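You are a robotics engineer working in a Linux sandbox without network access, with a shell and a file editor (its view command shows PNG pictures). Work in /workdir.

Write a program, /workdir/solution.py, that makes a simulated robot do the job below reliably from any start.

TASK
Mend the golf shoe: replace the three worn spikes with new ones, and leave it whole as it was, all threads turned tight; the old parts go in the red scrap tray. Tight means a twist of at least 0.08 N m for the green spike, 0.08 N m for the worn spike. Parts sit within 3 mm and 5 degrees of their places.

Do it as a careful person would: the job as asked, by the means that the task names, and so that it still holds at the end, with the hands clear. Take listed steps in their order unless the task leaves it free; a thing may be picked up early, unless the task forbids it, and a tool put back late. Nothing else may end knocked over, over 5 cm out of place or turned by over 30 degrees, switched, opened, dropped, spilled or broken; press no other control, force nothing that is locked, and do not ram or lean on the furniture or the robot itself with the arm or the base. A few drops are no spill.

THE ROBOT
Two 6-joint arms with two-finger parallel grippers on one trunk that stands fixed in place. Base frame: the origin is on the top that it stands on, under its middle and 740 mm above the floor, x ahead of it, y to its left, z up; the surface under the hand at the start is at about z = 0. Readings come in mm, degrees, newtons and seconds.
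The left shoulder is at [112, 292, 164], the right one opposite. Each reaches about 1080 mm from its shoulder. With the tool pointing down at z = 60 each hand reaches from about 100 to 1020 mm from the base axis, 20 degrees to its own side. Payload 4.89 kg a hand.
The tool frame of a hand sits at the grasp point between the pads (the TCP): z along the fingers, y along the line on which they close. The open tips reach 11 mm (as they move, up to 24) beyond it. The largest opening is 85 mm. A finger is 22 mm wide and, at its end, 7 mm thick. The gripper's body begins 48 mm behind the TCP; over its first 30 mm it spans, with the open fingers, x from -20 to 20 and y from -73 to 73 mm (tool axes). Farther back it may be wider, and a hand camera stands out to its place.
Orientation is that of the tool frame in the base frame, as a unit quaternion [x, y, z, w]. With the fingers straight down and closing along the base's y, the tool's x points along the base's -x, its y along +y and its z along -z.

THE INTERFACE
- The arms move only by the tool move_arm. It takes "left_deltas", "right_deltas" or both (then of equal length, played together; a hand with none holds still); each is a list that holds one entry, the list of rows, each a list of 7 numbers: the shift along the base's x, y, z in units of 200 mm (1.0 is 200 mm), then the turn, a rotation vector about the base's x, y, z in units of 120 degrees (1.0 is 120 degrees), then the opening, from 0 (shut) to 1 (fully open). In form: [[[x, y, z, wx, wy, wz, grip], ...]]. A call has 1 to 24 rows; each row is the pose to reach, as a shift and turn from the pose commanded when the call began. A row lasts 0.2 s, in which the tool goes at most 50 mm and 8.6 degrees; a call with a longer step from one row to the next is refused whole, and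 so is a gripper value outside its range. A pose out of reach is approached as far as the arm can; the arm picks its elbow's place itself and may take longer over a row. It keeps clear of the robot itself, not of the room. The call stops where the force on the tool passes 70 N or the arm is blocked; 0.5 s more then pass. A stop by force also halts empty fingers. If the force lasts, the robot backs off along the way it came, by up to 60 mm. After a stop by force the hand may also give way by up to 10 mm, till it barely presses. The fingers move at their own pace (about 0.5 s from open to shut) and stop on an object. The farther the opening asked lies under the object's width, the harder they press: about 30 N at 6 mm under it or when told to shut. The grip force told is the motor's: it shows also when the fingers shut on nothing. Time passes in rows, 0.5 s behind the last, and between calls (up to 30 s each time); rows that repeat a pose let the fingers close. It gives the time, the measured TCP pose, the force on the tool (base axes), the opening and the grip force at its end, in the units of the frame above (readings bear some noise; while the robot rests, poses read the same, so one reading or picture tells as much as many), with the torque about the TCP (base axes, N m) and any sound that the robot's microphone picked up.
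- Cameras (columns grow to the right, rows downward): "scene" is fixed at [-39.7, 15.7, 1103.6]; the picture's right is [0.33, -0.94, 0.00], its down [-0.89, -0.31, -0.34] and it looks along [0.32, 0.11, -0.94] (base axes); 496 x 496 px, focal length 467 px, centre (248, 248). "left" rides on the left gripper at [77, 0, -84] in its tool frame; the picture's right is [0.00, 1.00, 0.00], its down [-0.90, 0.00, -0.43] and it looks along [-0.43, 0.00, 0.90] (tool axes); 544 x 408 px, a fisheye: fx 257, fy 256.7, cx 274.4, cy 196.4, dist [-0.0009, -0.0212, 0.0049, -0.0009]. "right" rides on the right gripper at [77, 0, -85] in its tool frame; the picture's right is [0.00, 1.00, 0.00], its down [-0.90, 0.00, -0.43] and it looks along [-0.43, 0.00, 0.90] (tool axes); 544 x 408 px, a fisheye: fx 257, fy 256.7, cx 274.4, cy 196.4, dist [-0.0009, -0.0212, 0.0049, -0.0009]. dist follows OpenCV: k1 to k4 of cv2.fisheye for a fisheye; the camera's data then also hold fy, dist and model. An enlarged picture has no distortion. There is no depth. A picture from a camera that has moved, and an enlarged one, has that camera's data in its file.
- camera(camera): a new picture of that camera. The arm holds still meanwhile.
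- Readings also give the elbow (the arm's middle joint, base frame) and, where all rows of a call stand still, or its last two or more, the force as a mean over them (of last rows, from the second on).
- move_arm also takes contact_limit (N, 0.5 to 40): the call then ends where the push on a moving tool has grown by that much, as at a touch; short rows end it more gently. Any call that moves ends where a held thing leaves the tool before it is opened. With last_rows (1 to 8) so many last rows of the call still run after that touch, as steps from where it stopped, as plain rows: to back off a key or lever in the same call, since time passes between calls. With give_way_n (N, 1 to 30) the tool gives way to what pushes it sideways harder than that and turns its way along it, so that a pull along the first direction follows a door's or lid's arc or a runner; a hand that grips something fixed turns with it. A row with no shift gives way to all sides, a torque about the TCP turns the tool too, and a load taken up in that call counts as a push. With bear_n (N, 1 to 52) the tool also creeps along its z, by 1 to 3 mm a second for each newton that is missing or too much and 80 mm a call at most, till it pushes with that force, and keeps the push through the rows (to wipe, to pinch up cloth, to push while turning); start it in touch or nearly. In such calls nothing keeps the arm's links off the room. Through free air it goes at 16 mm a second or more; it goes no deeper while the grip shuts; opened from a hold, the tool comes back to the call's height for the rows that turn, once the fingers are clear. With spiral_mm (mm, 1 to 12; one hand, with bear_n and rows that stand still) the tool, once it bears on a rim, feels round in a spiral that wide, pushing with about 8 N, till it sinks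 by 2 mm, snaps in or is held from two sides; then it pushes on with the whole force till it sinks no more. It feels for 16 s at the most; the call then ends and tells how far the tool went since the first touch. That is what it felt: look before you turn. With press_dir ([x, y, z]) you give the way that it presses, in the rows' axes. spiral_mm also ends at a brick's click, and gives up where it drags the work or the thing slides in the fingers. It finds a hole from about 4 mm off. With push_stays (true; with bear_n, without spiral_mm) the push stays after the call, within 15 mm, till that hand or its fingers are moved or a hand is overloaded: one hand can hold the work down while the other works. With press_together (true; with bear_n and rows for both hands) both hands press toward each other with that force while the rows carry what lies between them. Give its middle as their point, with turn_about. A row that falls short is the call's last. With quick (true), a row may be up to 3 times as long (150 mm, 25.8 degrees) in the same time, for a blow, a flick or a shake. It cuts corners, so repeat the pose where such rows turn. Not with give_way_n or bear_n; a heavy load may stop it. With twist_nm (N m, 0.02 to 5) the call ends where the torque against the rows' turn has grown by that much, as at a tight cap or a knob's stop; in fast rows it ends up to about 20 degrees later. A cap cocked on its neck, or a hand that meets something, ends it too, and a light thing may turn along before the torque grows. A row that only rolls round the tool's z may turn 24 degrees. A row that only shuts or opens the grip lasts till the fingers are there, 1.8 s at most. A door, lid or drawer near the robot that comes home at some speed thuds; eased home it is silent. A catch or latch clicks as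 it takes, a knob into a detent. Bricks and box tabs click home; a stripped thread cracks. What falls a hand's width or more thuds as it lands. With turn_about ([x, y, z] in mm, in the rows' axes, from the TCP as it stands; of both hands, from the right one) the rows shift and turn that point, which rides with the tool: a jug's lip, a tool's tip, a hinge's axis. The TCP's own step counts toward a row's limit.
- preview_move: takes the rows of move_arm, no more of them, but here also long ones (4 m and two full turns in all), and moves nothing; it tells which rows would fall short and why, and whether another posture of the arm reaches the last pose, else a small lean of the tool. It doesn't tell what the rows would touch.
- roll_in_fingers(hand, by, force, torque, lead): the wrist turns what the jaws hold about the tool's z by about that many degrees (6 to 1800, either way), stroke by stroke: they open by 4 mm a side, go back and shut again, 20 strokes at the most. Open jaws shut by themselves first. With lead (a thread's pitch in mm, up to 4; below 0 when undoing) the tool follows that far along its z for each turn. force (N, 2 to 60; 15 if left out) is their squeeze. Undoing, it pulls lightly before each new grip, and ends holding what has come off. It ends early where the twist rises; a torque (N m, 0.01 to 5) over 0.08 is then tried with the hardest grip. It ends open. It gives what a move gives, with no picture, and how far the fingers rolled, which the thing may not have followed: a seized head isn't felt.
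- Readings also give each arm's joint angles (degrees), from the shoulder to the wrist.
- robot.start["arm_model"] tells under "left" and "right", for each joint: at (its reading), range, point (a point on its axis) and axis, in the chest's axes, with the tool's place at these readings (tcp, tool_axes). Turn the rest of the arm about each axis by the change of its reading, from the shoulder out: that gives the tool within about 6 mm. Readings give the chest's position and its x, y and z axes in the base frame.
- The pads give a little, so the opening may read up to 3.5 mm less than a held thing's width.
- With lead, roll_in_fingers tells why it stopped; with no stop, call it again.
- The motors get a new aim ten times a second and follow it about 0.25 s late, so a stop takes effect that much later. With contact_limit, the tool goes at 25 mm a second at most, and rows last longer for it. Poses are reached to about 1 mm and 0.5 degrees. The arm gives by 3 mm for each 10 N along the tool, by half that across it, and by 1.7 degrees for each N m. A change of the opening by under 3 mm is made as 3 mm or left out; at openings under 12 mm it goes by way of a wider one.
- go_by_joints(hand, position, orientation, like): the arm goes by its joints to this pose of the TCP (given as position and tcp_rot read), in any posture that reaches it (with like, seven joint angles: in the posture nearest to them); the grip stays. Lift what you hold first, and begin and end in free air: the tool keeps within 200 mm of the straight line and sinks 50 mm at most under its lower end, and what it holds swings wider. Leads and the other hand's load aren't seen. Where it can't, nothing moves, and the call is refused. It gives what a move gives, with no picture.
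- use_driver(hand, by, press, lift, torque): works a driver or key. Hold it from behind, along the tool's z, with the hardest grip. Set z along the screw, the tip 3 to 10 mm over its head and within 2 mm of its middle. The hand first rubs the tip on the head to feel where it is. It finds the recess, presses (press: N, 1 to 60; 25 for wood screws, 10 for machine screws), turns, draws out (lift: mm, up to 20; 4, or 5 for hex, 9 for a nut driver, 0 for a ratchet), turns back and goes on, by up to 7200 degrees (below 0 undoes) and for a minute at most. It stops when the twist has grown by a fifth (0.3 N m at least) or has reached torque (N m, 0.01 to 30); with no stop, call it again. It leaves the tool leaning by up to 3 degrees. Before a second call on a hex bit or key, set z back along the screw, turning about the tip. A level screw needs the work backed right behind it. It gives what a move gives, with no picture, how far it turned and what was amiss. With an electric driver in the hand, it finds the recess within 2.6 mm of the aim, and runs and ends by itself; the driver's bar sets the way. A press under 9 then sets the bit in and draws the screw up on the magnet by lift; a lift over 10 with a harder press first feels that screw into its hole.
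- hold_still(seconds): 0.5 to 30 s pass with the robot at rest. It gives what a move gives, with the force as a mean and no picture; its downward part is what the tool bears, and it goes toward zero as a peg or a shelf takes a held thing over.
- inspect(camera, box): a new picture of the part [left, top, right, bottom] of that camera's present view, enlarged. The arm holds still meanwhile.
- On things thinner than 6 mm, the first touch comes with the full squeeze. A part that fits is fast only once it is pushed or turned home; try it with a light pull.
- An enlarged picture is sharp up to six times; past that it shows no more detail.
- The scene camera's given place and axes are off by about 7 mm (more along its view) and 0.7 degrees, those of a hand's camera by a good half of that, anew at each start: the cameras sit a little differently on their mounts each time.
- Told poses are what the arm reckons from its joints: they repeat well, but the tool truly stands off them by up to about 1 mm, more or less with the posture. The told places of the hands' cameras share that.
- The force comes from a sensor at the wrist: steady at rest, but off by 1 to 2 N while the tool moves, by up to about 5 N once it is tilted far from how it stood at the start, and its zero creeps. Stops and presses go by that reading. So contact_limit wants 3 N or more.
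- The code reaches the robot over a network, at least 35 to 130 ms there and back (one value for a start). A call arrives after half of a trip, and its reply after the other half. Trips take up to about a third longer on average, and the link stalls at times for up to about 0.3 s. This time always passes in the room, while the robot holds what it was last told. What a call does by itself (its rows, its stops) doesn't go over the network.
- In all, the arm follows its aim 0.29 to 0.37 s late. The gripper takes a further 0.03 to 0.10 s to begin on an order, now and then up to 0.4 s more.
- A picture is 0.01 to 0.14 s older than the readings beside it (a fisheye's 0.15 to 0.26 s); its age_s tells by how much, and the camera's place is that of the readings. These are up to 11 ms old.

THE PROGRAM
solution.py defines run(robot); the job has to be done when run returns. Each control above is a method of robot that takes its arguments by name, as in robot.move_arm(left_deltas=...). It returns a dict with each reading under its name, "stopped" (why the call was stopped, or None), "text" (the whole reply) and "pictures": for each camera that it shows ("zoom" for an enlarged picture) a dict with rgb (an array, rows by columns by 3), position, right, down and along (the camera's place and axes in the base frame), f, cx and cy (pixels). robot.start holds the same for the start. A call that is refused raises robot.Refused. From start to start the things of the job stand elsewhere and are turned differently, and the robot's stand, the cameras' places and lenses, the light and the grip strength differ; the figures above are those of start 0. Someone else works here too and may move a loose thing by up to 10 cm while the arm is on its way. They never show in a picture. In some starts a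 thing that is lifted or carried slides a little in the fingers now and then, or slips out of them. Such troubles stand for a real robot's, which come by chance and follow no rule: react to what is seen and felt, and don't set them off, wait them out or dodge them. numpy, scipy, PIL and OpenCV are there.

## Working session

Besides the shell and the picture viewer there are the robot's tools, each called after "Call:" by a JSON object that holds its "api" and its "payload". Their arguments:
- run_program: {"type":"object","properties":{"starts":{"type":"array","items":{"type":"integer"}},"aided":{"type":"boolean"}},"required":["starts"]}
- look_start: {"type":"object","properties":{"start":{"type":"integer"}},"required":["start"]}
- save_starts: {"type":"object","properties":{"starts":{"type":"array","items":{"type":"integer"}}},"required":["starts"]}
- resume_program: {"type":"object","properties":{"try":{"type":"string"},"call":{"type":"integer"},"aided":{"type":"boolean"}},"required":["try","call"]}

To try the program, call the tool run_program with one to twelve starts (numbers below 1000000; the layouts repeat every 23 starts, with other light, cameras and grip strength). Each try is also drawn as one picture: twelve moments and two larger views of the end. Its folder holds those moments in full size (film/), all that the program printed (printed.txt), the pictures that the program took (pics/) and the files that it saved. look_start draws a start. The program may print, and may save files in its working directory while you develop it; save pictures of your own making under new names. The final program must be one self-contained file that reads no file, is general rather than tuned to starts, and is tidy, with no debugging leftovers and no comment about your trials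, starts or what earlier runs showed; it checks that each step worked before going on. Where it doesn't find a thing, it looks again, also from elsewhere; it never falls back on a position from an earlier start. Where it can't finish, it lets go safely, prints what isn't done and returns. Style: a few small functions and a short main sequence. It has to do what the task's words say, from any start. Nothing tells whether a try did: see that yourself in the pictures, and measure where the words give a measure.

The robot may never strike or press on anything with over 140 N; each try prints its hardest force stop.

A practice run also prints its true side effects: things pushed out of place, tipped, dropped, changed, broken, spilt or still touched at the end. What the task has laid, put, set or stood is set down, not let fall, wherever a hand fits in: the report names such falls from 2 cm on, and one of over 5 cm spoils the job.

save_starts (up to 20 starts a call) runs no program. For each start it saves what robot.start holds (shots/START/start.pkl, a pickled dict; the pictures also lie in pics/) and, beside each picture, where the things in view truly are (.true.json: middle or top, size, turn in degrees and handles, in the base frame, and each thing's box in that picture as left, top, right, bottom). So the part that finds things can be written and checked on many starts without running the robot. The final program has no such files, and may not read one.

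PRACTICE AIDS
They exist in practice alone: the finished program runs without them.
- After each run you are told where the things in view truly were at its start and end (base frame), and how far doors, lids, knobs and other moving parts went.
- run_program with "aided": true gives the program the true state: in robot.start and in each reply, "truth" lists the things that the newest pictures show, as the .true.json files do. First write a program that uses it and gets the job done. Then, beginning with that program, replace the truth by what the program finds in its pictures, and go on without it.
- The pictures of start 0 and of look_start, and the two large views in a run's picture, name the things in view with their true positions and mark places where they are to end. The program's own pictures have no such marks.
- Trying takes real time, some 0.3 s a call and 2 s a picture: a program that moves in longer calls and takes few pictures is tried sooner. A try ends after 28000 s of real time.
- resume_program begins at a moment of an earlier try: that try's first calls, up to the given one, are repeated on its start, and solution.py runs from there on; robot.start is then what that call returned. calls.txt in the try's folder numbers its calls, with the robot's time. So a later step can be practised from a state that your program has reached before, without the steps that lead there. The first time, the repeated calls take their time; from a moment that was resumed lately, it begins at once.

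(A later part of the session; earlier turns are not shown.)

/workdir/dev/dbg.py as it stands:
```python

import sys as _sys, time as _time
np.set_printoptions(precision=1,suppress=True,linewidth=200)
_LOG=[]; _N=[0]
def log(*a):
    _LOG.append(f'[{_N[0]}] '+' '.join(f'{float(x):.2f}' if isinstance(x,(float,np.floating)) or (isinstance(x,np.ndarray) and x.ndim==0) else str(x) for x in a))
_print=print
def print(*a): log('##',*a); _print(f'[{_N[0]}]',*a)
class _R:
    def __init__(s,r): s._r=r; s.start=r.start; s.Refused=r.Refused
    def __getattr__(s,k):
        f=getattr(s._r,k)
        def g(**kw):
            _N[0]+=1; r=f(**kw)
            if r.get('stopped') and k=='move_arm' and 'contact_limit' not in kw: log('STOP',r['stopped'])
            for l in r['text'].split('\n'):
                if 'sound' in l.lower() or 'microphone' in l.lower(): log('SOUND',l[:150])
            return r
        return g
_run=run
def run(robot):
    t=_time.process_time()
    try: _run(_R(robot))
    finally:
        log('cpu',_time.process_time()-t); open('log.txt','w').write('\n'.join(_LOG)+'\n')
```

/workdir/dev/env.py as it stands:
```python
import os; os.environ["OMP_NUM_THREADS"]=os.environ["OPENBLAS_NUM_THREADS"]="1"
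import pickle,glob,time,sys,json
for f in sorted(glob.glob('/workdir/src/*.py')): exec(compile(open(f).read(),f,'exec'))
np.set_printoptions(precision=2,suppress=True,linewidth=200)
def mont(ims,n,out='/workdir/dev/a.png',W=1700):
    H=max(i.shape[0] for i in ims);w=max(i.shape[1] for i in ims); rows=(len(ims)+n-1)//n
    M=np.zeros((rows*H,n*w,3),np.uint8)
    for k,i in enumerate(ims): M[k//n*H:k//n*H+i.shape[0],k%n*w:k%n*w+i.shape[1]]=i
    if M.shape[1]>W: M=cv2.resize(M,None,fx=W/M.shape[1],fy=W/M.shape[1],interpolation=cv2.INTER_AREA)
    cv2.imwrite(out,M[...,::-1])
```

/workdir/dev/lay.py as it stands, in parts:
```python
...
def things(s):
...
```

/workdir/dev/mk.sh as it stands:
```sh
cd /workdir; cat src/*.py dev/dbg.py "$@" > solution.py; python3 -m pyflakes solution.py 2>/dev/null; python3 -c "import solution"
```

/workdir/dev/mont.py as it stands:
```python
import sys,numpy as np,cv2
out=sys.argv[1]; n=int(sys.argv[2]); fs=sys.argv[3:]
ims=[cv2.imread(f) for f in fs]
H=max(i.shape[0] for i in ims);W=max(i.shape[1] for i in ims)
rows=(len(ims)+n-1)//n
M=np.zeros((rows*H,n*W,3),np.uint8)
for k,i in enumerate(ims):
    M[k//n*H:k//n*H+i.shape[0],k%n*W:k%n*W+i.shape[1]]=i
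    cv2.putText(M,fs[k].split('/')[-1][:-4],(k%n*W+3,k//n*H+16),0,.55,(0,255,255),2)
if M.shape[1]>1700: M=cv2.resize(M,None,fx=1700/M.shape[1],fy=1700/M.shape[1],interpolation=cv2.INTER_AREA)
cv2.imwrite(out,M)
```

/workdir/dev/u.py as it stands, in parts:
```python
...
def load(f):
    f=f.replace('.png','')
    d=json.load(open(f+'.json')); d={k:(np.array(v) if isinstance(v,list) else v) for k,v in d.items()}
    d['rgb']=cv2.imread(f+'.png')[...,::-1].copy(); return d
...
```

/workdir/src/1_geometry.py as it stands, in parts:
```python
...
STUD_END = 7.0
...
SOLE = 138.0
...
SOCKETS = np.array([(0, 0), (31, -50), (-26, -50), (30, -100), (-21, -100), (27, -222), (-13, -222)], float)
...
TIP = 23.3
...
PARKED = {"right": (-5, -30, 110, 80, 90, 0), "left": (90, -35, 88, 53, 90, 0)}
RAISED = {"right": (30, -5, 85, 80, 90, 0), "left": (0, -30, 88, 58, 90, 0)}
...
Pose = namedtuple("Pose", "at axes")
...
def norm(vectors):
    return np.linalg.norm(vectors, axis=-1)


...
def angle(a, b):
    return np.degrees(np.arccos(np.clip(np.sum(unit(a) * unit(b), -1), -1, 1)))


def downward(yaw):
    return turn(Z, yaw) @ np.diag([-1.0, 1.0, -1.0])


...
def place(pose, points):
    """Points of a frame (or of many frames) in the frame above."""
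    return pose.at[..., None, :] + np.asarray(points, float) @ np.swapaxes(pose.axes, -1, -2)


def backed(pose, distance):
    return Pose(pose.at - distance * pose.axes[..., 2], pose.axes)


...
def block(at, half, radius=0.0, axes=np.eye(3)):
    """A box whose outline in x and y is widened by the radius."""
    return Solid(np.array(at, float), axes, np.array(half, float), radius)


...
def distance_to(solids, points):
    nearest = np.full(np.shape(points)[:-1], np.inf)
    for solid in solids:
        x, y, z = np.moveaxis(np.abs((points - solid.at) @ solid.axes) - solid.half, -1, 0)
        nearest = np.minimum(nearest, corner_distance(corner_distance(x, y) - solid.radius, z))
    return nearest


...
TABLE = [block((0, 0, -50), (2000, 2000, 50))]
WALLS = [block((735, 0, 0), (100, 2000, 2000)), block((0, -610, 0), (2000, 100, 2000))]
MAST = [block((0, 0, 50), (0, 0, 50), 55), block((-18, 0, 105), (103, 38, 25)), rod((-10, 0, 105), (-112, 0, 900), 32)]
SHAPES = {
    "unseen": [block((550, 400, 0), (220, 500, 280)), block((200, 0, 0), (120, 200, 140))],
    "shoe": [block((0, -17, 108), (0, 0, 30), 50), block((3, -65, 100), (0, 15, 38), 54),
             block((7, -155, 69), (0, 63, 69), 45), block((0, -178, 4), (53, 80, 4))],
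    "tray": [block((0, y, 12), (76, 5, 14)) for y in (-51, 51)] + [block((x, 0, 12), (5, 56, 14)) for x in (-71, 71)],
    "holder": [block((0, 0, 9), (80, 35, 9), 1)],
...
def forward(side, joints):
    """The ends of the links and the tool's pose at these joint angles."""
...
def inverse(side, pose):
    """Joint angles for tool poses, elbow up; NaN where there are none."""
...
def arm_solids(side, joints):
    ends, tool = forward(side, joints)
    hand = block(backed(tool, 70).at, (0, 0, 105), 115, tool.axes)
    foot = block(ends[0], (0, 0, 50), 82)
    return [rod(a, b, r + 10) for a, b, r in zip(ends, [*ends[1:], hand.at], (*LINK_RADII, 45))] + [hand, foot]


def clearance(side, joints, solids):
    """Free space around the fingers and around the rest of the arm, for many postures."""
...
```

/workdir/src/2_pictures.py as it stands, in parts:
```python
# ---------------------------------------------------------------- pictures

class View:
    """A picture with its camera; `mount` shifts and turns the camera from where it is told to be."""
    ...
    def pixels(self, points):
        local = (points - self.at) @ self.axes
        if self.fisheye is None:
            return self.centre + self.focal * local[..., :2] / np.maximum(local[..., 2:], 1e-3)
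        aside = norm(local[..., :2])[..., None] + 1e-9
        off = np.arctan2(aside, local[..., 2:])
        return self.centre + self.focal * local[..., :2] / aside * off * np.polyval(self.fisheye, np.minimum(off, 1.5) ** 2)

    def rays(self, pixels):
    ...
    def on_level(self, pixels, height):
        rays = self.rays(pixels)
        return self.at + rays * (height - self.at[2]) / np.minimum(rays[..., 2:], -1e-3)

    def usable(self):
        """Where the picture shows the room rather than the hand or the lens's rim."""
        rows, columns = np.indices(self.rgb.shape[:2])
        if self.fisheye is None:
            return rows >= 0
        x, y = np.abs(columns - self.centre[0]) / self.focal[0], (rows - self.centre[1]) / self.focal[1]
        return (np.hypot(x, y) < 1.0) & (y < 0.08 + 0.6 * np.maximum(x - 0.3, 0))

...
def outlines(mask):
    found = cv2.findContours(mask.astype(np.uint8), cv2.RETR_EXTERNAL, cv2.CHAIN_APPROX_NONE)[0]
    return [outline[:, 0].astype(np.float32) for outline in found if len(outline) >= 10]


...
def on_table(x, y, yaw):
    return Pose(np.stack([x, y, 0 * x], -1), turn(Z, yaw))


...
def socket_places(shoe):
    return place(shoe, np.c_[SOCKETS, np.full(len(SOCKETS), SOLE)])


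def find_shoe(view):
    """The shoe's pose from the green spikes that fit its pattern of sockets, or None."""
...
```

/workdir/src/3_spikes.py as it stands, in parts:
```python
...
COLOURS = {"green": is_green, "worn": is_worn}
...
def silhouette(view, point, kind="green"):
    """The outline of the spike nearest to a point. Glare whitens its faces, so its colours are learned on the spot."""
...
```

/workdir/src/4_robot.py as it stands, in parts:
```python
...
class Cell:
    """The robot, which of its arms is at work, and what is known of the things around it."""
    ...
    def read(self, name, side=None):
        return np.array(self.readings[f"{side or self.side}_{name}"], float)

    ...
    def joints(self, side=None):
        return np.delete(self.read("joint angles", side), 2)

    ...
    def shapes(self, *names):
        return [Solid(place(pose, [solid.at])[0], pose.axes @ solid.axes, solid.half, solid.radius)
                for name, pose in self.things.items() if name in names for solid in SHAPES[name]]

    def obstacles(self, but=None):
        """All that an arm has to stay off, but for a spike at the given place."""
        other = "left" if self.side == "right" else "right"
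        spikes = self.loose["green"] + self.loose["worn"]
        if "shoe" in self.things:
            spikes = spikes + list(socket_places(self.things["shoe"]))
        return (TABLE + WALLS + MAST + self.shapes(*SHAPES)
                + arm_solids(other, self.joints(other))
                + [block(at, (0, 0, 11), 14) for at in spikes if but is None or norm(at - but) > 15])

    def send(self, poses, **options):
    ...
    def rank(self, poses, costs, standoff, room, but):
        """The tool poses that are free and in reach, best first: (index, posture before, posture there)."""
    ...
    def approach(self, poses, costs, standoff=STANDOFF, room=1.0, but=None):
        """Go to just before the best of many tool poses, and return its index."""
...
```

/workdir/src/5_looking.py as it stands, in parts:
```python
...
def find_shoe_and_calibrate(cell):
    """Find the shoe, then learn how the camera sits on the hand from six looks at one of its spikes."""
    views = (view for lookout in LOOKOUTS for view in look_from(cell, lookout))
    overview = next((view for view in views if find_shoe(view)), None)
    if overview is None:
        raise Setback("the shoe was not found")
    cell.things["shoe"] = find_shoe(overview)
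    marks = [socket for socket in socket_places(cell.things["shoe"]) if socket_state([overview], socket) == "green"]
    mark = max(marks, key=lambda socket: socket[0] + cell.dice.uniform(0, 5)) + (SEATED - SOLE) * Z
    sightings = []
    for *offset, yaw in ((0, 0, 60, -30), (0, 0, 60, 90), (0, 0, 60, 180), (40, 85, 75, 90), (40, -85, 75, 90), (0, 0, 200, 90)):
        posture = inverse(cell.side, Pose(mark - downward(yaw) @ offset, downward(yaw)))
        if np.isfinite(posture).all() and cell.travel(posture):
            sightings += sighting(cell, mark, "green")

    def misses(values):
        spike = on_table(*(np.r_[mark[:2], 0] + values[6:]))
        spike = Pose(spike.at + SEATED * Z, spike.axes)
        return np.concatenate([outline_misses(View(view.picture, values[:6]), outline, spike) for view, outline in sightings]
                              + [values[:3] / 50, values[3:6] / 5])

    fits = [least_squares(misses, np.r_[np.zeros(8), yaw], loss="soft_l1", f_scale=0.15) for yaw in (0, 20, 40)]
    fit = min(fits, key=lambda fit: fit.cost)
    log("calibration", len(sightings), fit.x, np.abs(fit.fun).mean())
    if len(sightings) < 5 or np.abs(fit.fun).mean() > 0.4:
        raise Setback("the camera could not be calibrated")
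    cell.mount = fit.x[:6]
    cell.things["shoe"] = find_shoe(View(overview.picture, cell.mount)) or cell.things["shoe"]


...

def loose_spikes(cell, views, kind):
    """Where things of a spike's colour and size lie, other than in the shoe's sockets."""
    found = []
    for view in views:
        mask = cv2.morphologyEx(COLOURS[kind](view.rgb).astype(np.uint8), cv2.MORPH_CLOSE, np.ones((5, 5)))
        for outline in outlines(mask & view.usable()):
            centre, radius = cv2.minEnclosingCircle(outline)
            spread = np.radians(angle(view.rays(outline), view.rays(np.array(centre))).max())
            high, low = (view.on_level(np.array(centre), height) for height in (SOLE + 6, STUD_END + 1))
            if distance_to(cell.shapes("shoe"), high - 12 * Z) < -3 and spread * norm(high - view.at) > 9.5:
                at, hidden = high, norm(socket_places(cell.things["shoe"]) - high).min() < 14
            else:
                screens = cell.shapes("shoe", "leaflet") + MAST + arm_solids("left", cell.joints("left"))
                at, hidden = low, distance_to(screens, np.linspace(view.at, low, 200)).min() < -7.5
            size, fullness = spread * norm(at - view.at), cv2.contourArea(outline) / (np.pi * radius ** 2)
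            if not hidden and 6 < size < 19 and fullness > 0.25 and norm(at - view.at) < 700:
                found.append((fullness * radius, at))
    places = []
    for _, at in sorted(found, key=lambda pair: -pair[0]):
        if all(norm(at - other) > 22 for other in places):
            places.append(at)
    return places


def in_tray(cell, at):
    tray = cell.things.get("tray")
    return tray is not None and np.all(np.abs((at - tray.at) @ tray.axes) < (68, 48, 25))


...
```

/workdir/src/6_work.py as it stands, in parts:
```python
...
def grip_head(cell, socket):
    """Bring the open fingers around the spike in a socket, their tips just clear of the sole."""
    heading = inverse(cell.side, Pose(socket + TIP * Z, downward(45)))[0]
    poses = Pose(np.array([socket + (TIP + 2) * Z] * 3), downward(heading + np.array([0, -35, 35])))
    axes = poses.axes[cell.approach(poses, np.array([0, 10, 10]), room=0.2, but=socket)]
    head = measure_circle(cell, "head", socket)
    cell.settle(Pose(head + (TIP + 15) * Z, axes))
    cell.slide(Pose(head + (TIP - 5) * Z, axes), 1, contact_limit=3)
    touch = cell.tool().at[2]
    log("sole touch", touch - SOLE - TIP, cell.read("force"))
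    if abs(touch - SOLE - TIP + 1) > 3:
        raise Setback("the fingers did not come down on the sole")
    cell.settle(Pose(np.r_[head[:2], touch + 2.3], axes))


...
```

```bash
cd /workdir && cat > dev/ed.py <<'E'
def sub(f,*pairs):
    f='/workdir/src/'+[x for x in __import__('os').listdir('/workdir/src') if x.startswith(str(f))][0]; s=open(f).read()
    for a,b in zip(pairs[::2],pairs[1::2]):
        assert s.count(a)==1,(s.count(a),a); s=s.replace(a,b)
    open(f,'w').write(s)
def fn(f,name,new):
    import re
    f='/workdir/src/'+[x for x in __import__('os').listdir('/workdir/src') if x.startswith(str(f))][0]; s=open(f).read()
    m=re.search(r'^( *)def '+name+r'\(.*?\n(?=\n*(\1\S|\S|\Z))',s,re.S|re.M); assert m,name
    open(f,'w').write(s[:m.start()]+new.strip('\n')+'\n'+s[m.end():] if new else s[:m.start()]+s[m.end():].lstrip('\n'))
E
python3 - <<'E'
import sys; sys.path.insert(0,'dev'); from ed import *
fn(5,'loose_spikes','''
def loose_spikes(cell, views, kind):
    """Where things of a spike's colour and size lie, other than in the shoe's sockets."""
    shoe = cell.shapes("shoe")
    screens = (cell.shapes("leaflet") + WALLS + MAST + arm_solids("left", cell.joints("left"))
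               + arm_solids("right", cell.joints("right"))[:1])
    found = []
    for view in views:
        mask = cv2.morphologyEx(COLOURS[kind](view.rgb).astype(np.uint8), cv2.MORPH_CLOSE, np.ones((5, 5)))
        for outline in outlines(mask & view.usable()):
            centre, radius = cv2.minEnclosingCircle(outline)
            spread = np.radians(angle(view.rays(outline), view.rays(np.array(centre))).max())
            high, low = (view.on_level(np.array(centre), height) for height in (SOLE + 6, STUD_END + 2))
            if distance_to(shoe, high - 12 * Z) < -3 and spread * norm(high - view.at) > 9.5:
                at, free = high, norm(socket_places(cell.things["shoe"]) - high).min() > 14
            else:
                sight = np.linspace(view.at, low, 200)
                at, free = low, (distance_to(shoe, sight).min() > -8 and distance_to(screens, sight).min() > 0
                                 and distance_to(shoe, low) > 4)
            size, fullness = spread * norm(at - view.at), cv2.contourArea(outline) / (np.pi * radius ** 2)
            if free and 7 < size < 19 and fullness > 0.25 and norm(at - view.at) < 700:
                found.append((fullness * radius, at))
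    places = []
    for _, at in sorted(found, key=lambda pair: -pair[0]):
        if all(norm(at - other) > 22 for other in places):
            places.append(at)
    return places
''')
fn(4,'obstacles','''
    def obstacles(self, but=None):
        """All that the arm has to stay off, but for the spikes right at the given place."""
        other = "left" if self.side == "right" else "right"
        spikes = [(at, 20) for at in self.loose["green"] + self.loose["worn"]]
        if "shoe" in self.things:
            spikes += [(at, 45) for at in socket_places(self.things["shoe"])]
        return (TABLE + WALLS + MAST + self.shapes(*SHAPES) + arm_solids(other, self.joints(other))
                + [block(at, (0, 0, 10), 13) for at, near in spikes if but is None or norm(at - but) > near])
''')
sub(6,'''    poses = Pose(np.array([socket + (TIP + 2) * Z] * 3), downward(heading + np.array([0, -35, 35])))
    axes = poses.axes[cell.approach(poses, np.array([0, 10, 10]), room=0.2, but=socket)]
''','''    axes = downward(heading + np.arange(-45, 46, 15))
    poses = Pose(socket - (TIP + 3) * axes[..., 2], axes)
    axes = axes[cell.approach(poses, 50 * np.abs(axes[..., 1] @ cell.things["shoe"].axes[:, 0]), but=socket)]
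''')
E
sh dev/mk.sh
```

```text
(no output)
```

Call:
{"api": "run_program", "payload": {"starts": [21]}}

```text
start 21: the program ran to its end; ended at 674 s after 355 calls; force stops 0; side effects: none; picture: runs/013_start21/film.png
truly, at the start (base frame, mm): green spike middle [255.0, -6.0, 141.0], turned -90.0 degrees; green spike middle [371.0, 309.0, 8.0], turned 11.0 degrees; green spike middle [290.0, 511.0, 8.0], turned -34.0 degrees; green spike middle [207.0, 116.0, 141.0], turned -90.0 degrees; green spike middle [259.0, 166.0, 141.0], turned -90.0 degrees; green spike middle [328.0, 241.0, 8.0], turned -167.0 degrees; green spike middle [228.0, 216.0, 141.0], turned -90.0 degrees; worn spike middle [215.0, -6.0, 141.0], turned -90.0 degrees; worn spike middle [258.0, 116.0, 141.0], turned -90.0 degrees; worn spike middle [202.0, 166.0, 141.0], turned -90.0 degrees; red scrap tray top [310.0, -170.0, 4.0], turned -90.0 degrees; leaflet middle [567.0, 398.0, 133.0], turned -101.0 degrees; red scrap tray middle [310.0, -170.0, 13.0], turned -90.0 degrees
truly, at the end (base frame, mm): green spike middle [255.0, -6.0, 141.0], turned -90.0 degrees; green spike middle [371.0, 309.0, 8.0], turned 11.0 degrees; green spike middle [290.0, 511.0, 8.0], turned -34.0 degrees; green spike middle [207.0, 116.0, 141.0], turned -90.0 degrees; green spike middle [259.0, 166.0, 141.0], turned -90.0 degrees; green spike middle [328.0, 241.0, 8.0], turned -167.0 degrees; green spike middle [228.0, 216.0, 141.0], turned -90.0 degrees; worn spike middle [215.0, -6.0, 141.0], turned -90.0 degrees; worn spike middle [310.0, -132.0, 12.0], turned 165.0 degrees; worn spike middle [324.0, -170.0, 12.0], turned -107.0 degrees; red scrap tray top [310.0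, -170.0, 4.0], turned -90.0 degrees; red scrap tray middle [310.0, -170.0, 13.0], turned -90.0 degrees
[127] Setback: there is no free way to the place
[145] Setback: there is no free way to the place
[162] Setback: there is no free way to the place
[179] Setback: there is no free way to the place
[195] Setback: there is no free way to the place
[213] Setback: there is no free way to the place
[230] Setback: there is no free way to the place
[247] Setback: there is no free way to the place
[265] Setback: there is no free way to the place
[282] Setback: there is no free way to the place
[299] Setback: there is no free way to the place
[316] Setback: there is no free way to the place
[332] Setback: there is no free way to the place
[350] Setback: there is no free way to the place
[355] Not done: 1 worn spikes are in the shoe; 1 worn spikes are not in the tray; 3 sockets lack a tight new spike
```

```bash
cd /workdir && tail -n +14 $(ls -d runs/*/ | tail -1)log.txt | cut -c1-230 | head -90
```

```text
[107] tray [0.4 0.6 0. ]
[109] touch [0.4 0.1 1.2] [0.6 0.6 0.5]
[127] survey 4 ggeeggw [] G [327.9 237.9   9. ] [370.4 307.4   9. ] [289.8 507.9   9. ] W [ 323.4 -171.5    9. ] [ 310.  -136.4    9. ] [329.7 -89.8   9. ]
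[127] ## Setback: there is no free way to the place
[145] survey 4 ggeeggw [] G [327.7 239.5   9. ] [370.5 307.3   9. ] [289.3 508.    9. ] W [ 323.2 -171.3    9. ] [ 309.5 -133.8    9. ] [278.6 305.2   9. ]
[145] ## Setback: there is no free way to the place
[162] survey 4 ggeeggw [] G [327.6 240.1   9. ] [371.  307.2   9. ] [289.5 507.2   9. ] W [ 309.4 -133.7    9. ] [ 322.6 -170.8    9. ] [318.7 439.4   9. ] [275.2 305.5   9. ]
[162] ## Setback: there is no free way to the place
[179] survey 4 ggeeggw [] G [327.9 239.5   9. ] [370.4 306.1   9. ] [288.8 506.8   9. ] W [ 323.8 -171.6    9. ] [ 309.1 -134.     9. ]
[179] ## Setback: there is no free way to the place
[195] survey 4 ggeeggw [] G [328.3 239.9   9. ] [370.9 307.9   9. ] [289.1 507.3   9. ] W [ 323.5 -171.6    9. ] [ 311.2 -135.3    9. ] [316.7 440.9   9. ] [273.3 299.4   9. ]
[195] ## Setback: there is no free way to the place
[213] survey 4 ggeeggw [] G [328.2 239.5   9. ] [370.6 307.5   9. ] [289.7 506.9   9. ] W [ 323.1 -171.9    9. ] [ 308. -135.    9.]
[213] ## Setback: there is no free way to the place
[230] survey 4 ggeeggw [] G [327.9 239.4   9. ] [370.2 306.1   9. ] [289.6 507.6   9. ] W [ 323.1 -172.     9. ] [ 310.6 -134.3    9. ] [272.2 307.9   9. ]
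[230] ## Setback: there is no free way to the place
[247] survey 4 ggeeggw [] G [328.  239.3   9. ] [370.8 307.4   9. ] [289.9 506.8   9. ] W [ 323.3 -171.5    9. ] [ 308.3 -134.4    9. ] [319.  311.4   9. ] [320.   -2.3   9. ]
[247] ## Setback: there is no free way to the place
[265] survey 4 ggeeggw [] G [328.8 238.6   9. ] [371.3 306.3   9. ] [290.4 507.9   9. ] W [ 322.8 -171.2    9. ] [ 309.7 -133.9    9. ]
[265] ## Setback: there is no free way to the place
[282] survey 4 ggeeggw [] G [370.9 307.7   9. ] [327.4 238.3   9. ] [289.6 507.4   9. ] W [ 322.2 -171.1    9. ] [ 309. -134.    9.]
[282] ## Setback: there is no free way to the place
[299] survey 4 ggeeggw [] G [328.1 239.2   9. ] [370.1 305.8   9. ] [290.  506.7   9. ] W [ 322.8 -170.9    9. ] [ 309.  -134.1    9. ]
[299] ## Setback: there is no free way to the place
[316] survey 4 ggeeggw [] G [370.  306.4   9. ] [327.9 238.3   9. ] [289.6 507.1   9. ] W [ 308.6 -134.7    9. ] [ 323.1 -171.9    9. ] [328.8 324.4   9. ]
[316] ## Setback: there is no free way to the place
[332] survey 4 ggeeggw [] G [328.1 239.5   9. ] [371.2 307.6   9. ] [289.6 507.5   9. ] W [ 323.5 -171.1    9. ] [ 310.3 -134.1    9. ] [322.  307.8   9. ]
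[332] ## Setback: there is no free way to the place
[350] survey 4 ggeeggw [] G [328.4 239.4   9. ] [370.4 306.6   9. ] [289.7 508.4   9. ] W [ 324.2 -171.9    9. ] [ 310.3 -134.2    9. ]
[350] ## Setback: there is no free way to the place
[355] ## Not done: 1 worn spikes are in the shoe; 1 worn spikes are not in the tray; 3 sockets lack a tight new spike
[355] cpu 36.96
```

```bash
cd /workdir && sed -n '122,130p' runs/013_start21/calls.txt; cat > dev/fake.py <<'E'
exec(open('/workdir/dev/env.py').read())
sys.path.insert(0,'/workdir/dev'); from lay import things
def log(*a): pass
HOLD={0:(205,277,-116),5:(207,297,-76),6:(271,278,-110),15:(180,383,-105)}
class FakeRobot:
    def __init__(s,n): s.start=pickle.load(open(f'/workdir/shots/{n}/start.pkl','rb'))
def fake(n):
    c=Cell(FakeRobot(n)); c.side='right'; c.readings=dict(c.readings); T=things(n)
    for f in glob.glob(f'/workdir/runs/011_start{n}/d.pkl'): T=list({(t['name'],tuple(t.get('centre',t.get('top'))[:2])):t for t in T+pickle.load(open(f,'rb'))['truth']}.values())
    c.readings['left_joint angles']=np.insert(np.array(PARKED['left'],float),2,0); setj(c,RAISED['right'])
    c.things={}; c.T=T
    up=[t['centre'] for t in T if t['name'].endswith('spike') and t['centre'][2]>100]
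    for p in up:
        for so in SOCKETS:
            if (p[0]-so[0])%50==28 and (p[1]-so[1])%50==16: c.things['shoe']=on_table(np.float64(p[0]-so[0]),np.float64(p[1]-so[1]),0.)
    for t in T:
        p=np.array(t.get('centre',t.get('top')),float)
        if 'tray' in t['name']: c.things['tray']=on_table(p[0],p[1],t['yaw'])
        if 'holder' in t['name']: c.things['holder']=on_table(p[0],p[1],t['yaw'])
        if 'leaflet' in t['name']: c.things['leaflet']=on_table(p[0],p[1],t['yaw']+90)
        if t['name']=='green spike' and p[2]<50: c.loose['green'].append(p)
    if 'holder' not in c.things: c.things['holder']=on_table(*(c.things['shoe'].at+(72,154,90)))
    return c
def setj(c,q): c.readings[c.side+'_joint angles']=np.insert(np.array(q,float),2,0)
E
cat > dev/t5.py <<'E'
exec(open('/workdir/dev/fake.py').read())
c=fake(21); socket=socket_places(c.things['shoe'])[6]
heading = inverse('right', Pose(socket + TIP * Z, downward(45)))[0]
axes = downward(heading + np.arange(-45, 46, 15)); poses = Pose(socket - (TIP + 3) * axes[..., 2], axes)
q=inverse('right',poses); print(q); print(clearance('right',q,c.obstacles(socket)))
print(clearance('right',q,TABLE))
print([ (n,(fake(n).things['holder'].at-fake(n).things['shoe'].at)[:2]) for n in (2,3,10,11,12)])
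E
python3 dev/t5.py
```

```text
122 248.4 s camera
123 248.7 s preview_move
124 252.9 s move_arm
125 257.2 s move_arm
126 259.6 s move_arm
127 259.7 s camera
128 262.5 s move_arm
129 262.8 s preview_move
130 264.9 s move_arm
[[ 51.83  -3.5  121.15 117.65  90.    45.  ]
 [ 51.83  -3.5  121.15 117.65  90.    30.  ]
 [ 51.83  -3.5  121.15 117.65  90.    15.  ]
 [ 51.83  -3.5  121.15 117.65  90.     0.  ]
 [ 51.83  -3.5  121.15 117.65  90.   -15.  ]
 [ 51.83  -3.5  121.15 117.65  90.   -30.  ]
 [ 51.83  -3.5  121.15 117.65  90.   -45.  ]]
(array([3., 3., 3., 3., 3., 3., 3.]), array([11.91, 11.91, 11.91, 11.91, 11.91, 11.91, 11.91]))
(array([141., 141., 141., 141., 141., 141., 141.]), array([74.01, 74.01, 74.01, 74.01, 74.01, 74.01, 74.01]))
[(2, array([ 72., 154.])), (3, array([ 72., 154.])), (10, array([ 72., 154.])), (11, array([ 72., 154.])), (12, array([ 72., 154.]))]
```

```bash
cd /workdir && cat >> dev/t5.py <<'E'
setj(c,inverse('right',Pose(np.array([350,-200,300.]),downward(0))))
q=inverse('right',backed(poses,35)); print(q[3]); print(clearance('right',q,c.obstacles(socket)),clearance('right',q,MAST)[1],clearance('right',q,WALLS)[1])
R=c.rank(poses,np.zeros(7),35,1,socket); print(R[:1])
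print(forward('right',q[3])[0])
for n in range(23):
    c=fake(n); s=socket_places(c.things['shoe'])[6]; q=inverse('right',Pose(s+60*Z,downward(45)))[None]; print(n,s,clearance('right',q,MAST)[1],clearance('right',q,WALLS)[1],end='; ')
E
python3 dev/t5.py | tail -n +11
```

```text
[ 51.83  -5.77 117.56 111.8   90.     0.  ]
(array([38., 38., 38., 38., 38., 38., 38.]), array([-1.25, -1.25, -1.25, -1.25, -1.25, -1.25, -1.25])) [74.01 74.01 74.01 74.01 74.01 74.01 74.01] [-1.25 -1.25 -1.25 -1.25 -1.25 -1.25 -1.25]
[]
[[  60.   -420.      0.  ]
 [  60.   -420.    164.  ]
 [ -48.49 -334.71  164.  ]
 [ -74.89 -368.29  586.85]
 [  28.1  -449.25  586.85]
 [ 253.04 -163.1   441.3 ]
 [ 153.2   -84.62  441.3 ]
 [ 215.     -6.    441.3 ]]
0 [165. -56. 138.] [74.01] [-59.3]; 1 [ 215. -106.  138.] [74.01] [-64.94]; 2 [215.  -6. 138.] [74.01] [-0.82]; 3 [ 215. -106.  138.] [74.01] [-64.94]; 4 [215.  -6. 138.] [74.01] [-0.82]; 5 [ 115. -106.  138.] [74.01] [-122.76]; 6 [165. -56. 138.] [74.01] [-59.3]; 7 [215.  -6. 138.] [74.01] [-0.82]; 8 [215.  -6. 138.] [74.01] [-0.82]; 9 [215.  -6. 138.] [74.01] [-0.82]; 10 [165.  -6. 138.] [74.01] [-17.72]; 11 [215.  -6. 138.] [74.01] [-0.82]; 12 [215. -56. 138.] [74.01] [-36.53]; 13 [ 215. -106.  138.] [74.01] [-64.94]; 14 [165. -56. 138.] [74.01] [-59.3]; 15 [215.  -6. 138.] [74.01] [-0.82]; 16 [ 215. -156.  138.] [74.01] [-79.52]; 17 [215.  44. 138.] [74.01] [38.46]; 18 [165. -56. 138.] [74.01] [-59.3]; 19 [215.  -6. 138.] [74.01] [-0.82]; 20 [215.  -6. 138.] [74.01] [-0.82]; 21 [215.  -6. 138.] [74.01] [-0.82]; 22 [215.  -6. 138.] [74.01] [-0.82]; 
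```

```bash
cd /workdir && ls runs/011_start17/film | head -20 | tr '\n' ' '; python3 dev/mont.py dev/a.png 3 shots/17/pics/000_scene.png shots/21/pics/000_scene.png runs/013_start21/pics/$(ls runs/013_start21/pics | grep right.png | sed -n 6p) $(ls runs/011_start17/film/*.png | sed -n '1p;$p') shots/17/pics/000_right.png
```

```text
00_0s.png 01_8s.png 02_16s.png 03_16s.png 04_24s.png 05_33s.png 06_41s.png 07_47s.png 08_53s.png 09_53s.png 10_58s.png 11_59s.png 
```

View /workdir/dev/a.png

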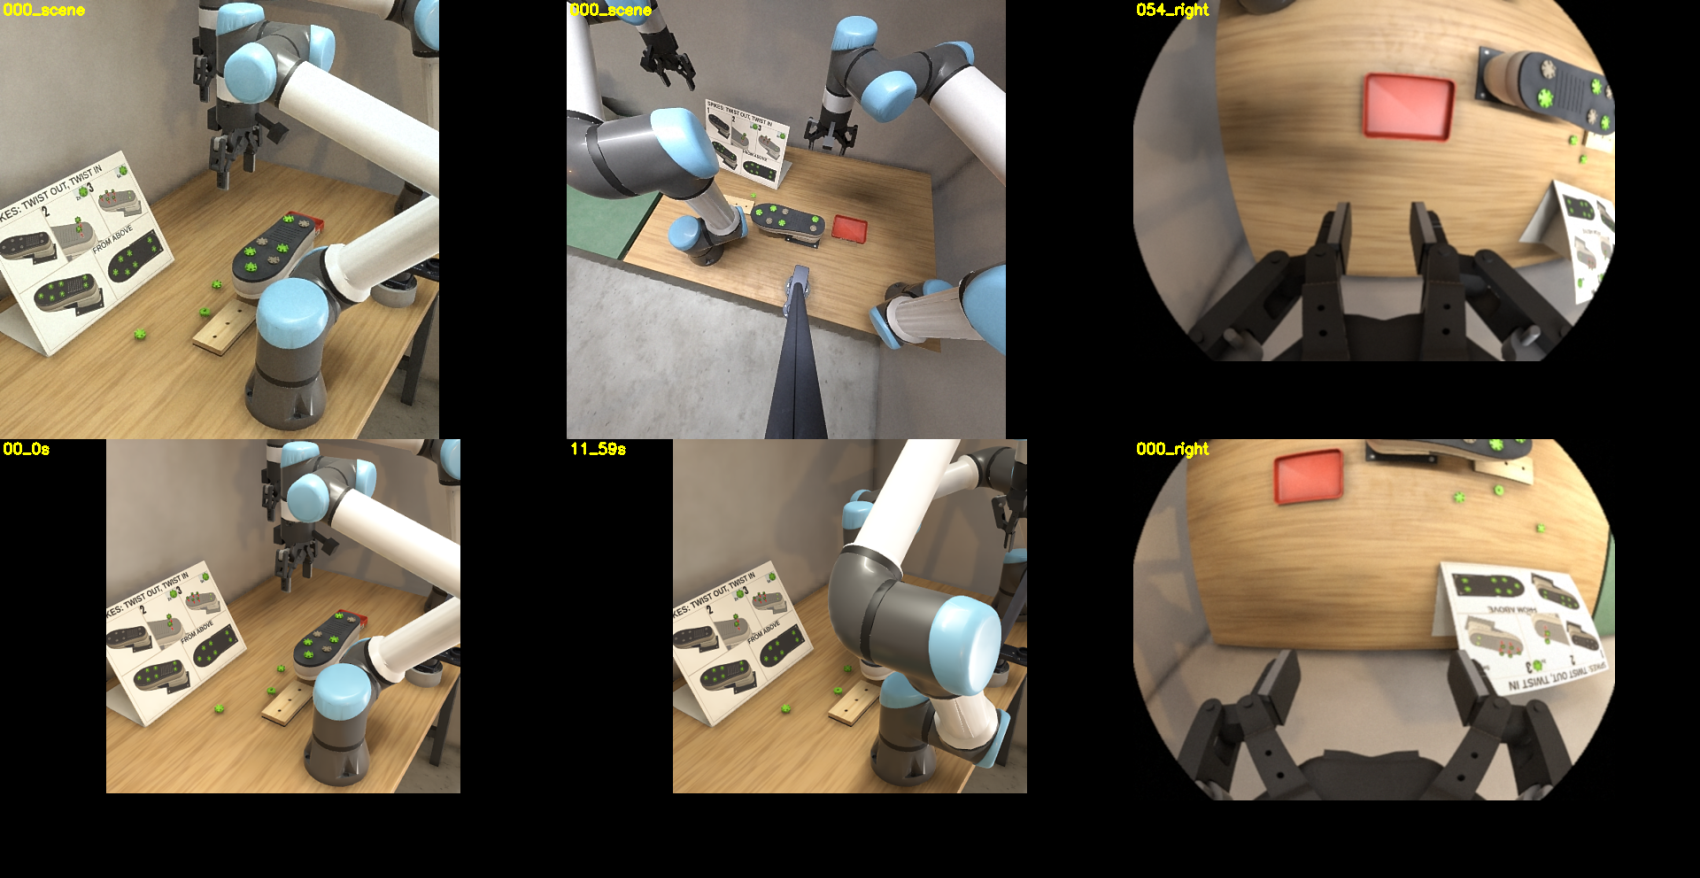

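```bash
cd /workdir && cat > dev/t6.py <<'E'
exec(open('/workdir/dev/fake.py').read())
k=1920/1700
v=View(FakeRobot(21).start['pictures']['scene']); print(v.at)
for p in [(877,335),(880,420)]: print(v.on_level(np.array([p[0]*k-640,p[1]*k]),-740))
for p in [(932,171),(937,270)]: print('table',v.on_level(np.array([p[0]*k-640,p[1]*k]),0))
ims=[]
for n in range(26):
    c=fake(n%23); v=View(FakeRobot(n).start['pictures']['scene']); im=v.rgb.copy(); t=c.things['shoe'].at
    P=np.linspace((-900,t[1]-748-100,-740),(0,t[1]-748-100,-740),12); q=v.pixels(P)
    if ((q>0)&(q<im.shape[1::-1])).all(1).sum()<2: continue
    for p in q: cv2.circle(im,tuple(np.clip(p,-9,9999).astype(int)),2,(255,0,255),-1)
    cv2.putText(im,f'{n} {t[1]}',(5,20),0,.7,(255,255,0),2); ims.append(im)
mont(ims[:8],4,W=1500)
E
python3 dev/t6.py
```

```text
[-97.3  16.8 835.3]
[ -65.57 -628.13 -740.  ]
[-507.05 -673.71 -740.  ]
table [ 764.21 -559.5     0.  ]
table [ 223.86 -552.7     0.  ]
```

View /workdir/dev/a.png

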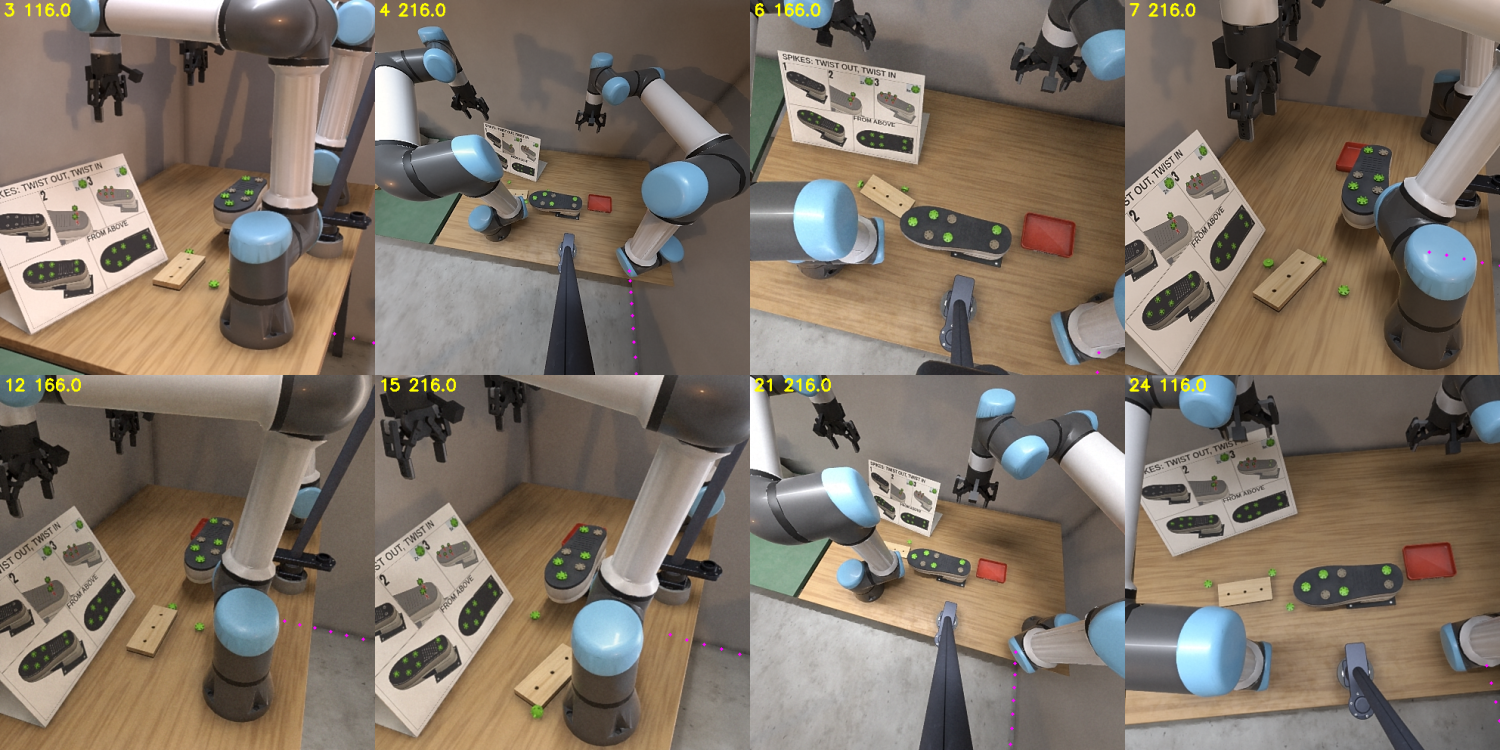

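```bash
cd /workdir && python3 - <<'E'
import sys; sys.path.insert(0,'dev'); from ed import *
sub(1,'''WALLS = [block((735, 0, 0), (100, 2000, 2000)), block((0, -610, 0), (2000, 100, 2000))]
''','','''    "unseen": [block((550, 400, 0), (220, 500, 280)), block((200, 0, 0), (120, 200, 140))],
''','''    "unseen": [block((550, 400, 0), (220, 500, 280)), block((200, 0, 0), (120, 200, 130)),
               block((740, 0, 0), (100, 2000, 2000)), block((0, -670, 0), (2000, 100, 2000))],
    "walls": [block((620, 0, 0), (100, 2000, 2000)), block((0, -930, 0), (2000, 100, 2000))],
''')
sub(4,'TABLE + WALLS + MAST','TABLE + MAST')
sub(5,'cell.shapes("leaflet") + WALLS','cell.shapes("leaflet", "walls")','''    cell.things["shoe"] = find_shoe(View(''','''    cell.things["shoe"] = cell.things["walls"] = find_shoe(View(''')
E
sed -i "s/^def print(\*a): log('##',\*a); _print(f'\[{_N\[0\]}\]',\*a)/def print(*a):\n    log('##',*a); _print(f'[{_N[0]}]',*a)\n    if sum('## Setback' in l for l in _LOG)>=_MAX: raise StopIteration\n_MAX=4/; s/    try: _run(_R(robot))/    try: _run(_R(robot))\n    except StopIteration: pass/" dev/dbg.py; sh dev/mk.sh
```

```text
(no output)
```

Call:
{"api": "run_program", "payload": {"starts": [21]}}

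```text
start 21: the program ran to its end; ended at 970 s after 476 calls; force stops 0; side effects: rs spike is still touched; picture: runs/014_start21/film.png
truly, at the start (base frame, mm): green spike middle [255.0, -6.0, 141.0], turned -90.0 degrees; green spike middle [371.0, 309.0, 8.0], turned 11.0 degrees; green spike middle [290.0, 511.0, 8.0], turned -34.0 degrees; green spike middle [207.0, 116.0, 141.0], turned -90.0 degrees; green spike middle [259.0, 166.0, 141.0], turned -90.0 degrees; green spike middle [328.0, 241.0, 8.0], turned -167.0 degrees; green spike middle [228.0, 216.0, 141.0], turned -90.0 degrees; worn spike middle [215.0, -6.0, 141.0], turned -90.0 degrees; worn spike middle [258.0, 116.0, 141.0], turned -90.0 degrees; worn spike middle [202.0, 166.0, 141.0], turned -90.0 degrees; red scrap tray top [310.0, -170.0, 4.0], turned -90.0 degrees; leaflet middle [567.0, 398.0, 133.0], turned -101.0 degrees; red scrap tray middle [310.0, -170.0, 13.0], turned -90.0 degrees
truly, at the end (base frame, mm): green spike middle [255.0, -6.0, 141.0], turned -90.0 degrees; green spike middle [481.0, -40.0, 8.0], turned -79.0 degrees; green spike middle [481.0, -120.0, 8.0], turned -71.0 degrees; green spike middle [207.0, 116.0, 141.0], turned -90.0 degrees; green spike middle [259.0, 166.0, 141.0], turned -90.0 degrees; green spike middle [400.0, 122.0, 47.0], turned 120.0 degrees; green spike middle [228.0, 216.0, 141.0], turned -90.0 degrees; worn spike middle [441.0, 41.0, 8.0], turned -131.0 degrees; worn spike middle [309.0, -133.0, 12.0], turned 165.0 degrees; worn spike middle [310.0, -170.0, 12.0], turned -107.0 degrees; red scrap tray top [310.0, -170.0, 4.0], turned -90.0 degrees; spike holder middle [300.0, 370.0, 9.0], turned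 -90.0 degrees; red scrap tray middle [310.0, -170.0, 13.0], turned -90.0 degrees; leaflet middle [567.0, 398.0, 133.0], turned -101.0 degrees
[252] Setback: the tray is not where it was seen
[310] Setback: the spike in the fingers could not be made out
[420] Setback: the spike in the fingers could not be made out
[476] Setback: there is no free way to the place
```

```bash
cd /workdir && tail -n +16 $(ls -d runs/*/ | tail -1)log.txt | cut -c1-200 | head -90
```

```text
[118] survey 4 ggeeggw [] G [327.7 238.1   9. ] [370.5 305.6   9. ] [289.1 507.    9. ] W [ 309.7 -172.2    9. ] [ 307.8 -135.6    9. ] [739.7 110.5   9. ]
[121] circle head 0.82 [-0.2  0.7]
[125] sole touch -1.00 [0.8 0.3 1.3]
[129] unscrew it has come off its thread and is still held -380.00 23.60 [-0.1  0.3 32.5]
[135] put down [ 323.1 -208.8    4. ] lean 0.00 tilt 0.00 drop 0.00
[136] tray None
[160] survey 7 ggeegge [] G [327.5 237.8   9. ] [370.7 307.5   9. ] [289.1 506.9   9. ] W [ 308.4 -134.2    9. ] [ 310.3 -171.9    9. ] [319.1 437.1   9. ] [-82.1 -22.7   9. ] [292.5 299.9   9. ]
[162] put down [ 295.3 -208.9    4. ] lean 0.00 tilt 0.00 drop 0.00
[163] tray None
[192] survey 8 ggeegge [] G [370.  308.1   9. ] [328.4 239.5   9. ] [289.3 506.6   9. ] W [ 310.1 -171.9    9. ] [ 308.5 -134.8    9. ] [311.2 -90.6   9. ]
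[196] put down [ 323.4 -208.7    4. ] lean 0.00 tilt 0.00 drop 0.00
[197] tray None
[221] survey 7 ggeegge [] G [371.1 307.    9. ] [328.3 239.5   9. ] [288.6 506.8   9. ] W [ 309.4 -172.6    9. ] [ 307.  -134.6    9. ] [273.  205.4 144. ] [284.  296.8   9. ]
[223] put down [ 295.3 -208.7    4. ] lean 0.00 tilt 0.00 drop 0.00
[224] tray None
[252] survey 8 ggeegge [] G [328.5 239.5   9. ] [370.1 307.9   9. ] [289.8 506.8   9. ] W [ 310.4 -172.5    9. ] [ 308.5 -135.2    9. ] [311.2 -89.4   9. ] [286.  436.6   9. ]
[252] ## Setback: the tray is not where it was seen
[257] put down [440.  40.   0.] lean 0.00 tilt 0.00 drop 0.00
[259] touch [0.  0.1 0.5] [-0.1 -0.7  0.6]
[290] survey 8 ggeegge [] G [370.5 308.5   9. ] [327.8 239.5   9. ] [289.3 510.    9. ] W [ 309.8 -172.4    9. ] [ 308.5 -135.4    9. ] [309.3 -88.4   9. ] [438.7  43.6   9. ]
[299] measured [289.6 509.8   7. ] tilt 0.67 miss 0.13
[301] grasp pitch 10.00 offset 0.00 tilt 10.13
[302] recheck 0.09
[307] gap 23.60 [0.8 0.  0.5]
[310] ## Setback: the spike in the fingers could not be made out
[316] put down [ 480. -120.    0.] lean 0.00 tilt 0.00 drop 0.00
[318] touch [ 0.1  0.2 -0.5] [0.9 0.  1.2]
[345] survey 7 ggeegge [] G [ 479.5 -122.4    9. ] [327.5 238.    9. ] [371.6 307.3   9. ] W [ 311.2 -172.1    9. ] [ 309.1 -134.     9. ] [440.4  38.7   9. ] [312.2 -87.1   9. ] [276.9 305.9   9. ] [
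[353] measured [327.  239.6   6.8] tilt 1.10 miss 0.15
[356] grasp pitch 0.00 offset 0.00 tilt 1.10
[357] recheck 0.14
[360] gap 24.00 [ 0.  -0.3  0.2]
[363] held [ 2.4  0.  18.6] [ -2.4  -0.  -56.9] miss 0.23
[366] put down [400. 120.   0.] lean 0.00 tilt 2.41 drop 0.00
[368] touch [-0.2  0.   3.1] [ 0.5 -0.9  0.3]
[395] survey 7 ggeegge [] G [ 479.8 -122.8    9. ] [400.2 123.    9. ] [371.  307.6   9. ] W [ 309.7 -171.9    9. ] [ 307.6 -135.1    9. ] [439.7  38.4   9. ] [311.7 -90.    9. ]
[403] measured [370.2 307.8   7.1] tilt 0.54 miss 0.08
[405] grasp pitch 0.00 offset 0.00 tilt 0.54
[406] recheck 0.18
[411] gap 23.60 [ 0.  -0.3 -0.2]
[414] held [ 0.8  0.2 21.2] [  0.7  -0.  -57. ] miss 0.17
[418] circle socket 0.92 [0.1 0.4]
[420] ## Setback: the spike in the fingers could not be made out
[425] put down [480. -40.   0.] lean 0.00 tilt 0.00 drop 0.00
[427] touch [-0.1  0.4 -0.5] [ 0.1 -0.5  0.4]
[454] survey 7 ggeegge [] G [ 479.8 -122.3    9. ] [480.9 -42.    9. ] [400.1 121.9   9. ] W [ 310.3 -172.1    9. ] [ 308.5 -135.1    9. ] [440.   38.9   9. ] [314.5 -87.1   9. ]
[462] measured [399.4 122.    7.5] tilt 0.13 miss 0.15
[464] grasp pitch 0.00 offset 0.00 tilt 0.13
[465] recheck 0.36
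[470] gap 23.60 [ 0.1 -0.8 -0.5]
[473] held [ 1.8 -0.1 20.2] [ -1.9  -0.2 -57. ] miss 0.24
[476] ## Setback: there is no free way to the place
[476] cpu 144.74
```

```bash
cd /workdir && cat >> dev/env.py <<'E'
def pics(run):
    """call number -> picture file"""
    calls=[int(l.split()[0]) for l in open(run+'/calls.txt') if l.split()[-1] in('camera','inspect')]
    fs=sorted([f for f in glob.glob(run+'/pics/*.png') if int(os.path.basename(f).split('_')[0])>0],key=lambda f:int(os.path.basename(f).split('_')[0]))
    return dict(zip(calls[-len(fs):],fs))
def load(f):
    d=json.load(open(f[:-4]+'.json')); d={k:(np.array(v) if isinstance(v,list) else v) for k,v in d.items()}
    d['rgb']=cv2.imread(f)[...,::-1].copy(); return d
E
cat > dev/t7.py <<'E'
exec(open('/workdir/dev/env.py').read())
P=pics('runs/014_start21'); ims=[]
for n in (310,363,414,420,473,418,136,121):
    v=View(load(P[n])); im=v.rgb.copy()
    if len(ims)<5:
        o=silhouette(v,v.at+v.axes[:,2]*131)
        for p in o: cv2.circle(im,tuple(p.astype(int)),2,(255,0,255),-1)
    ims.append(im)
mont(ims,4)
E
python3 dev/t7.py
```

```text
(no output)
```

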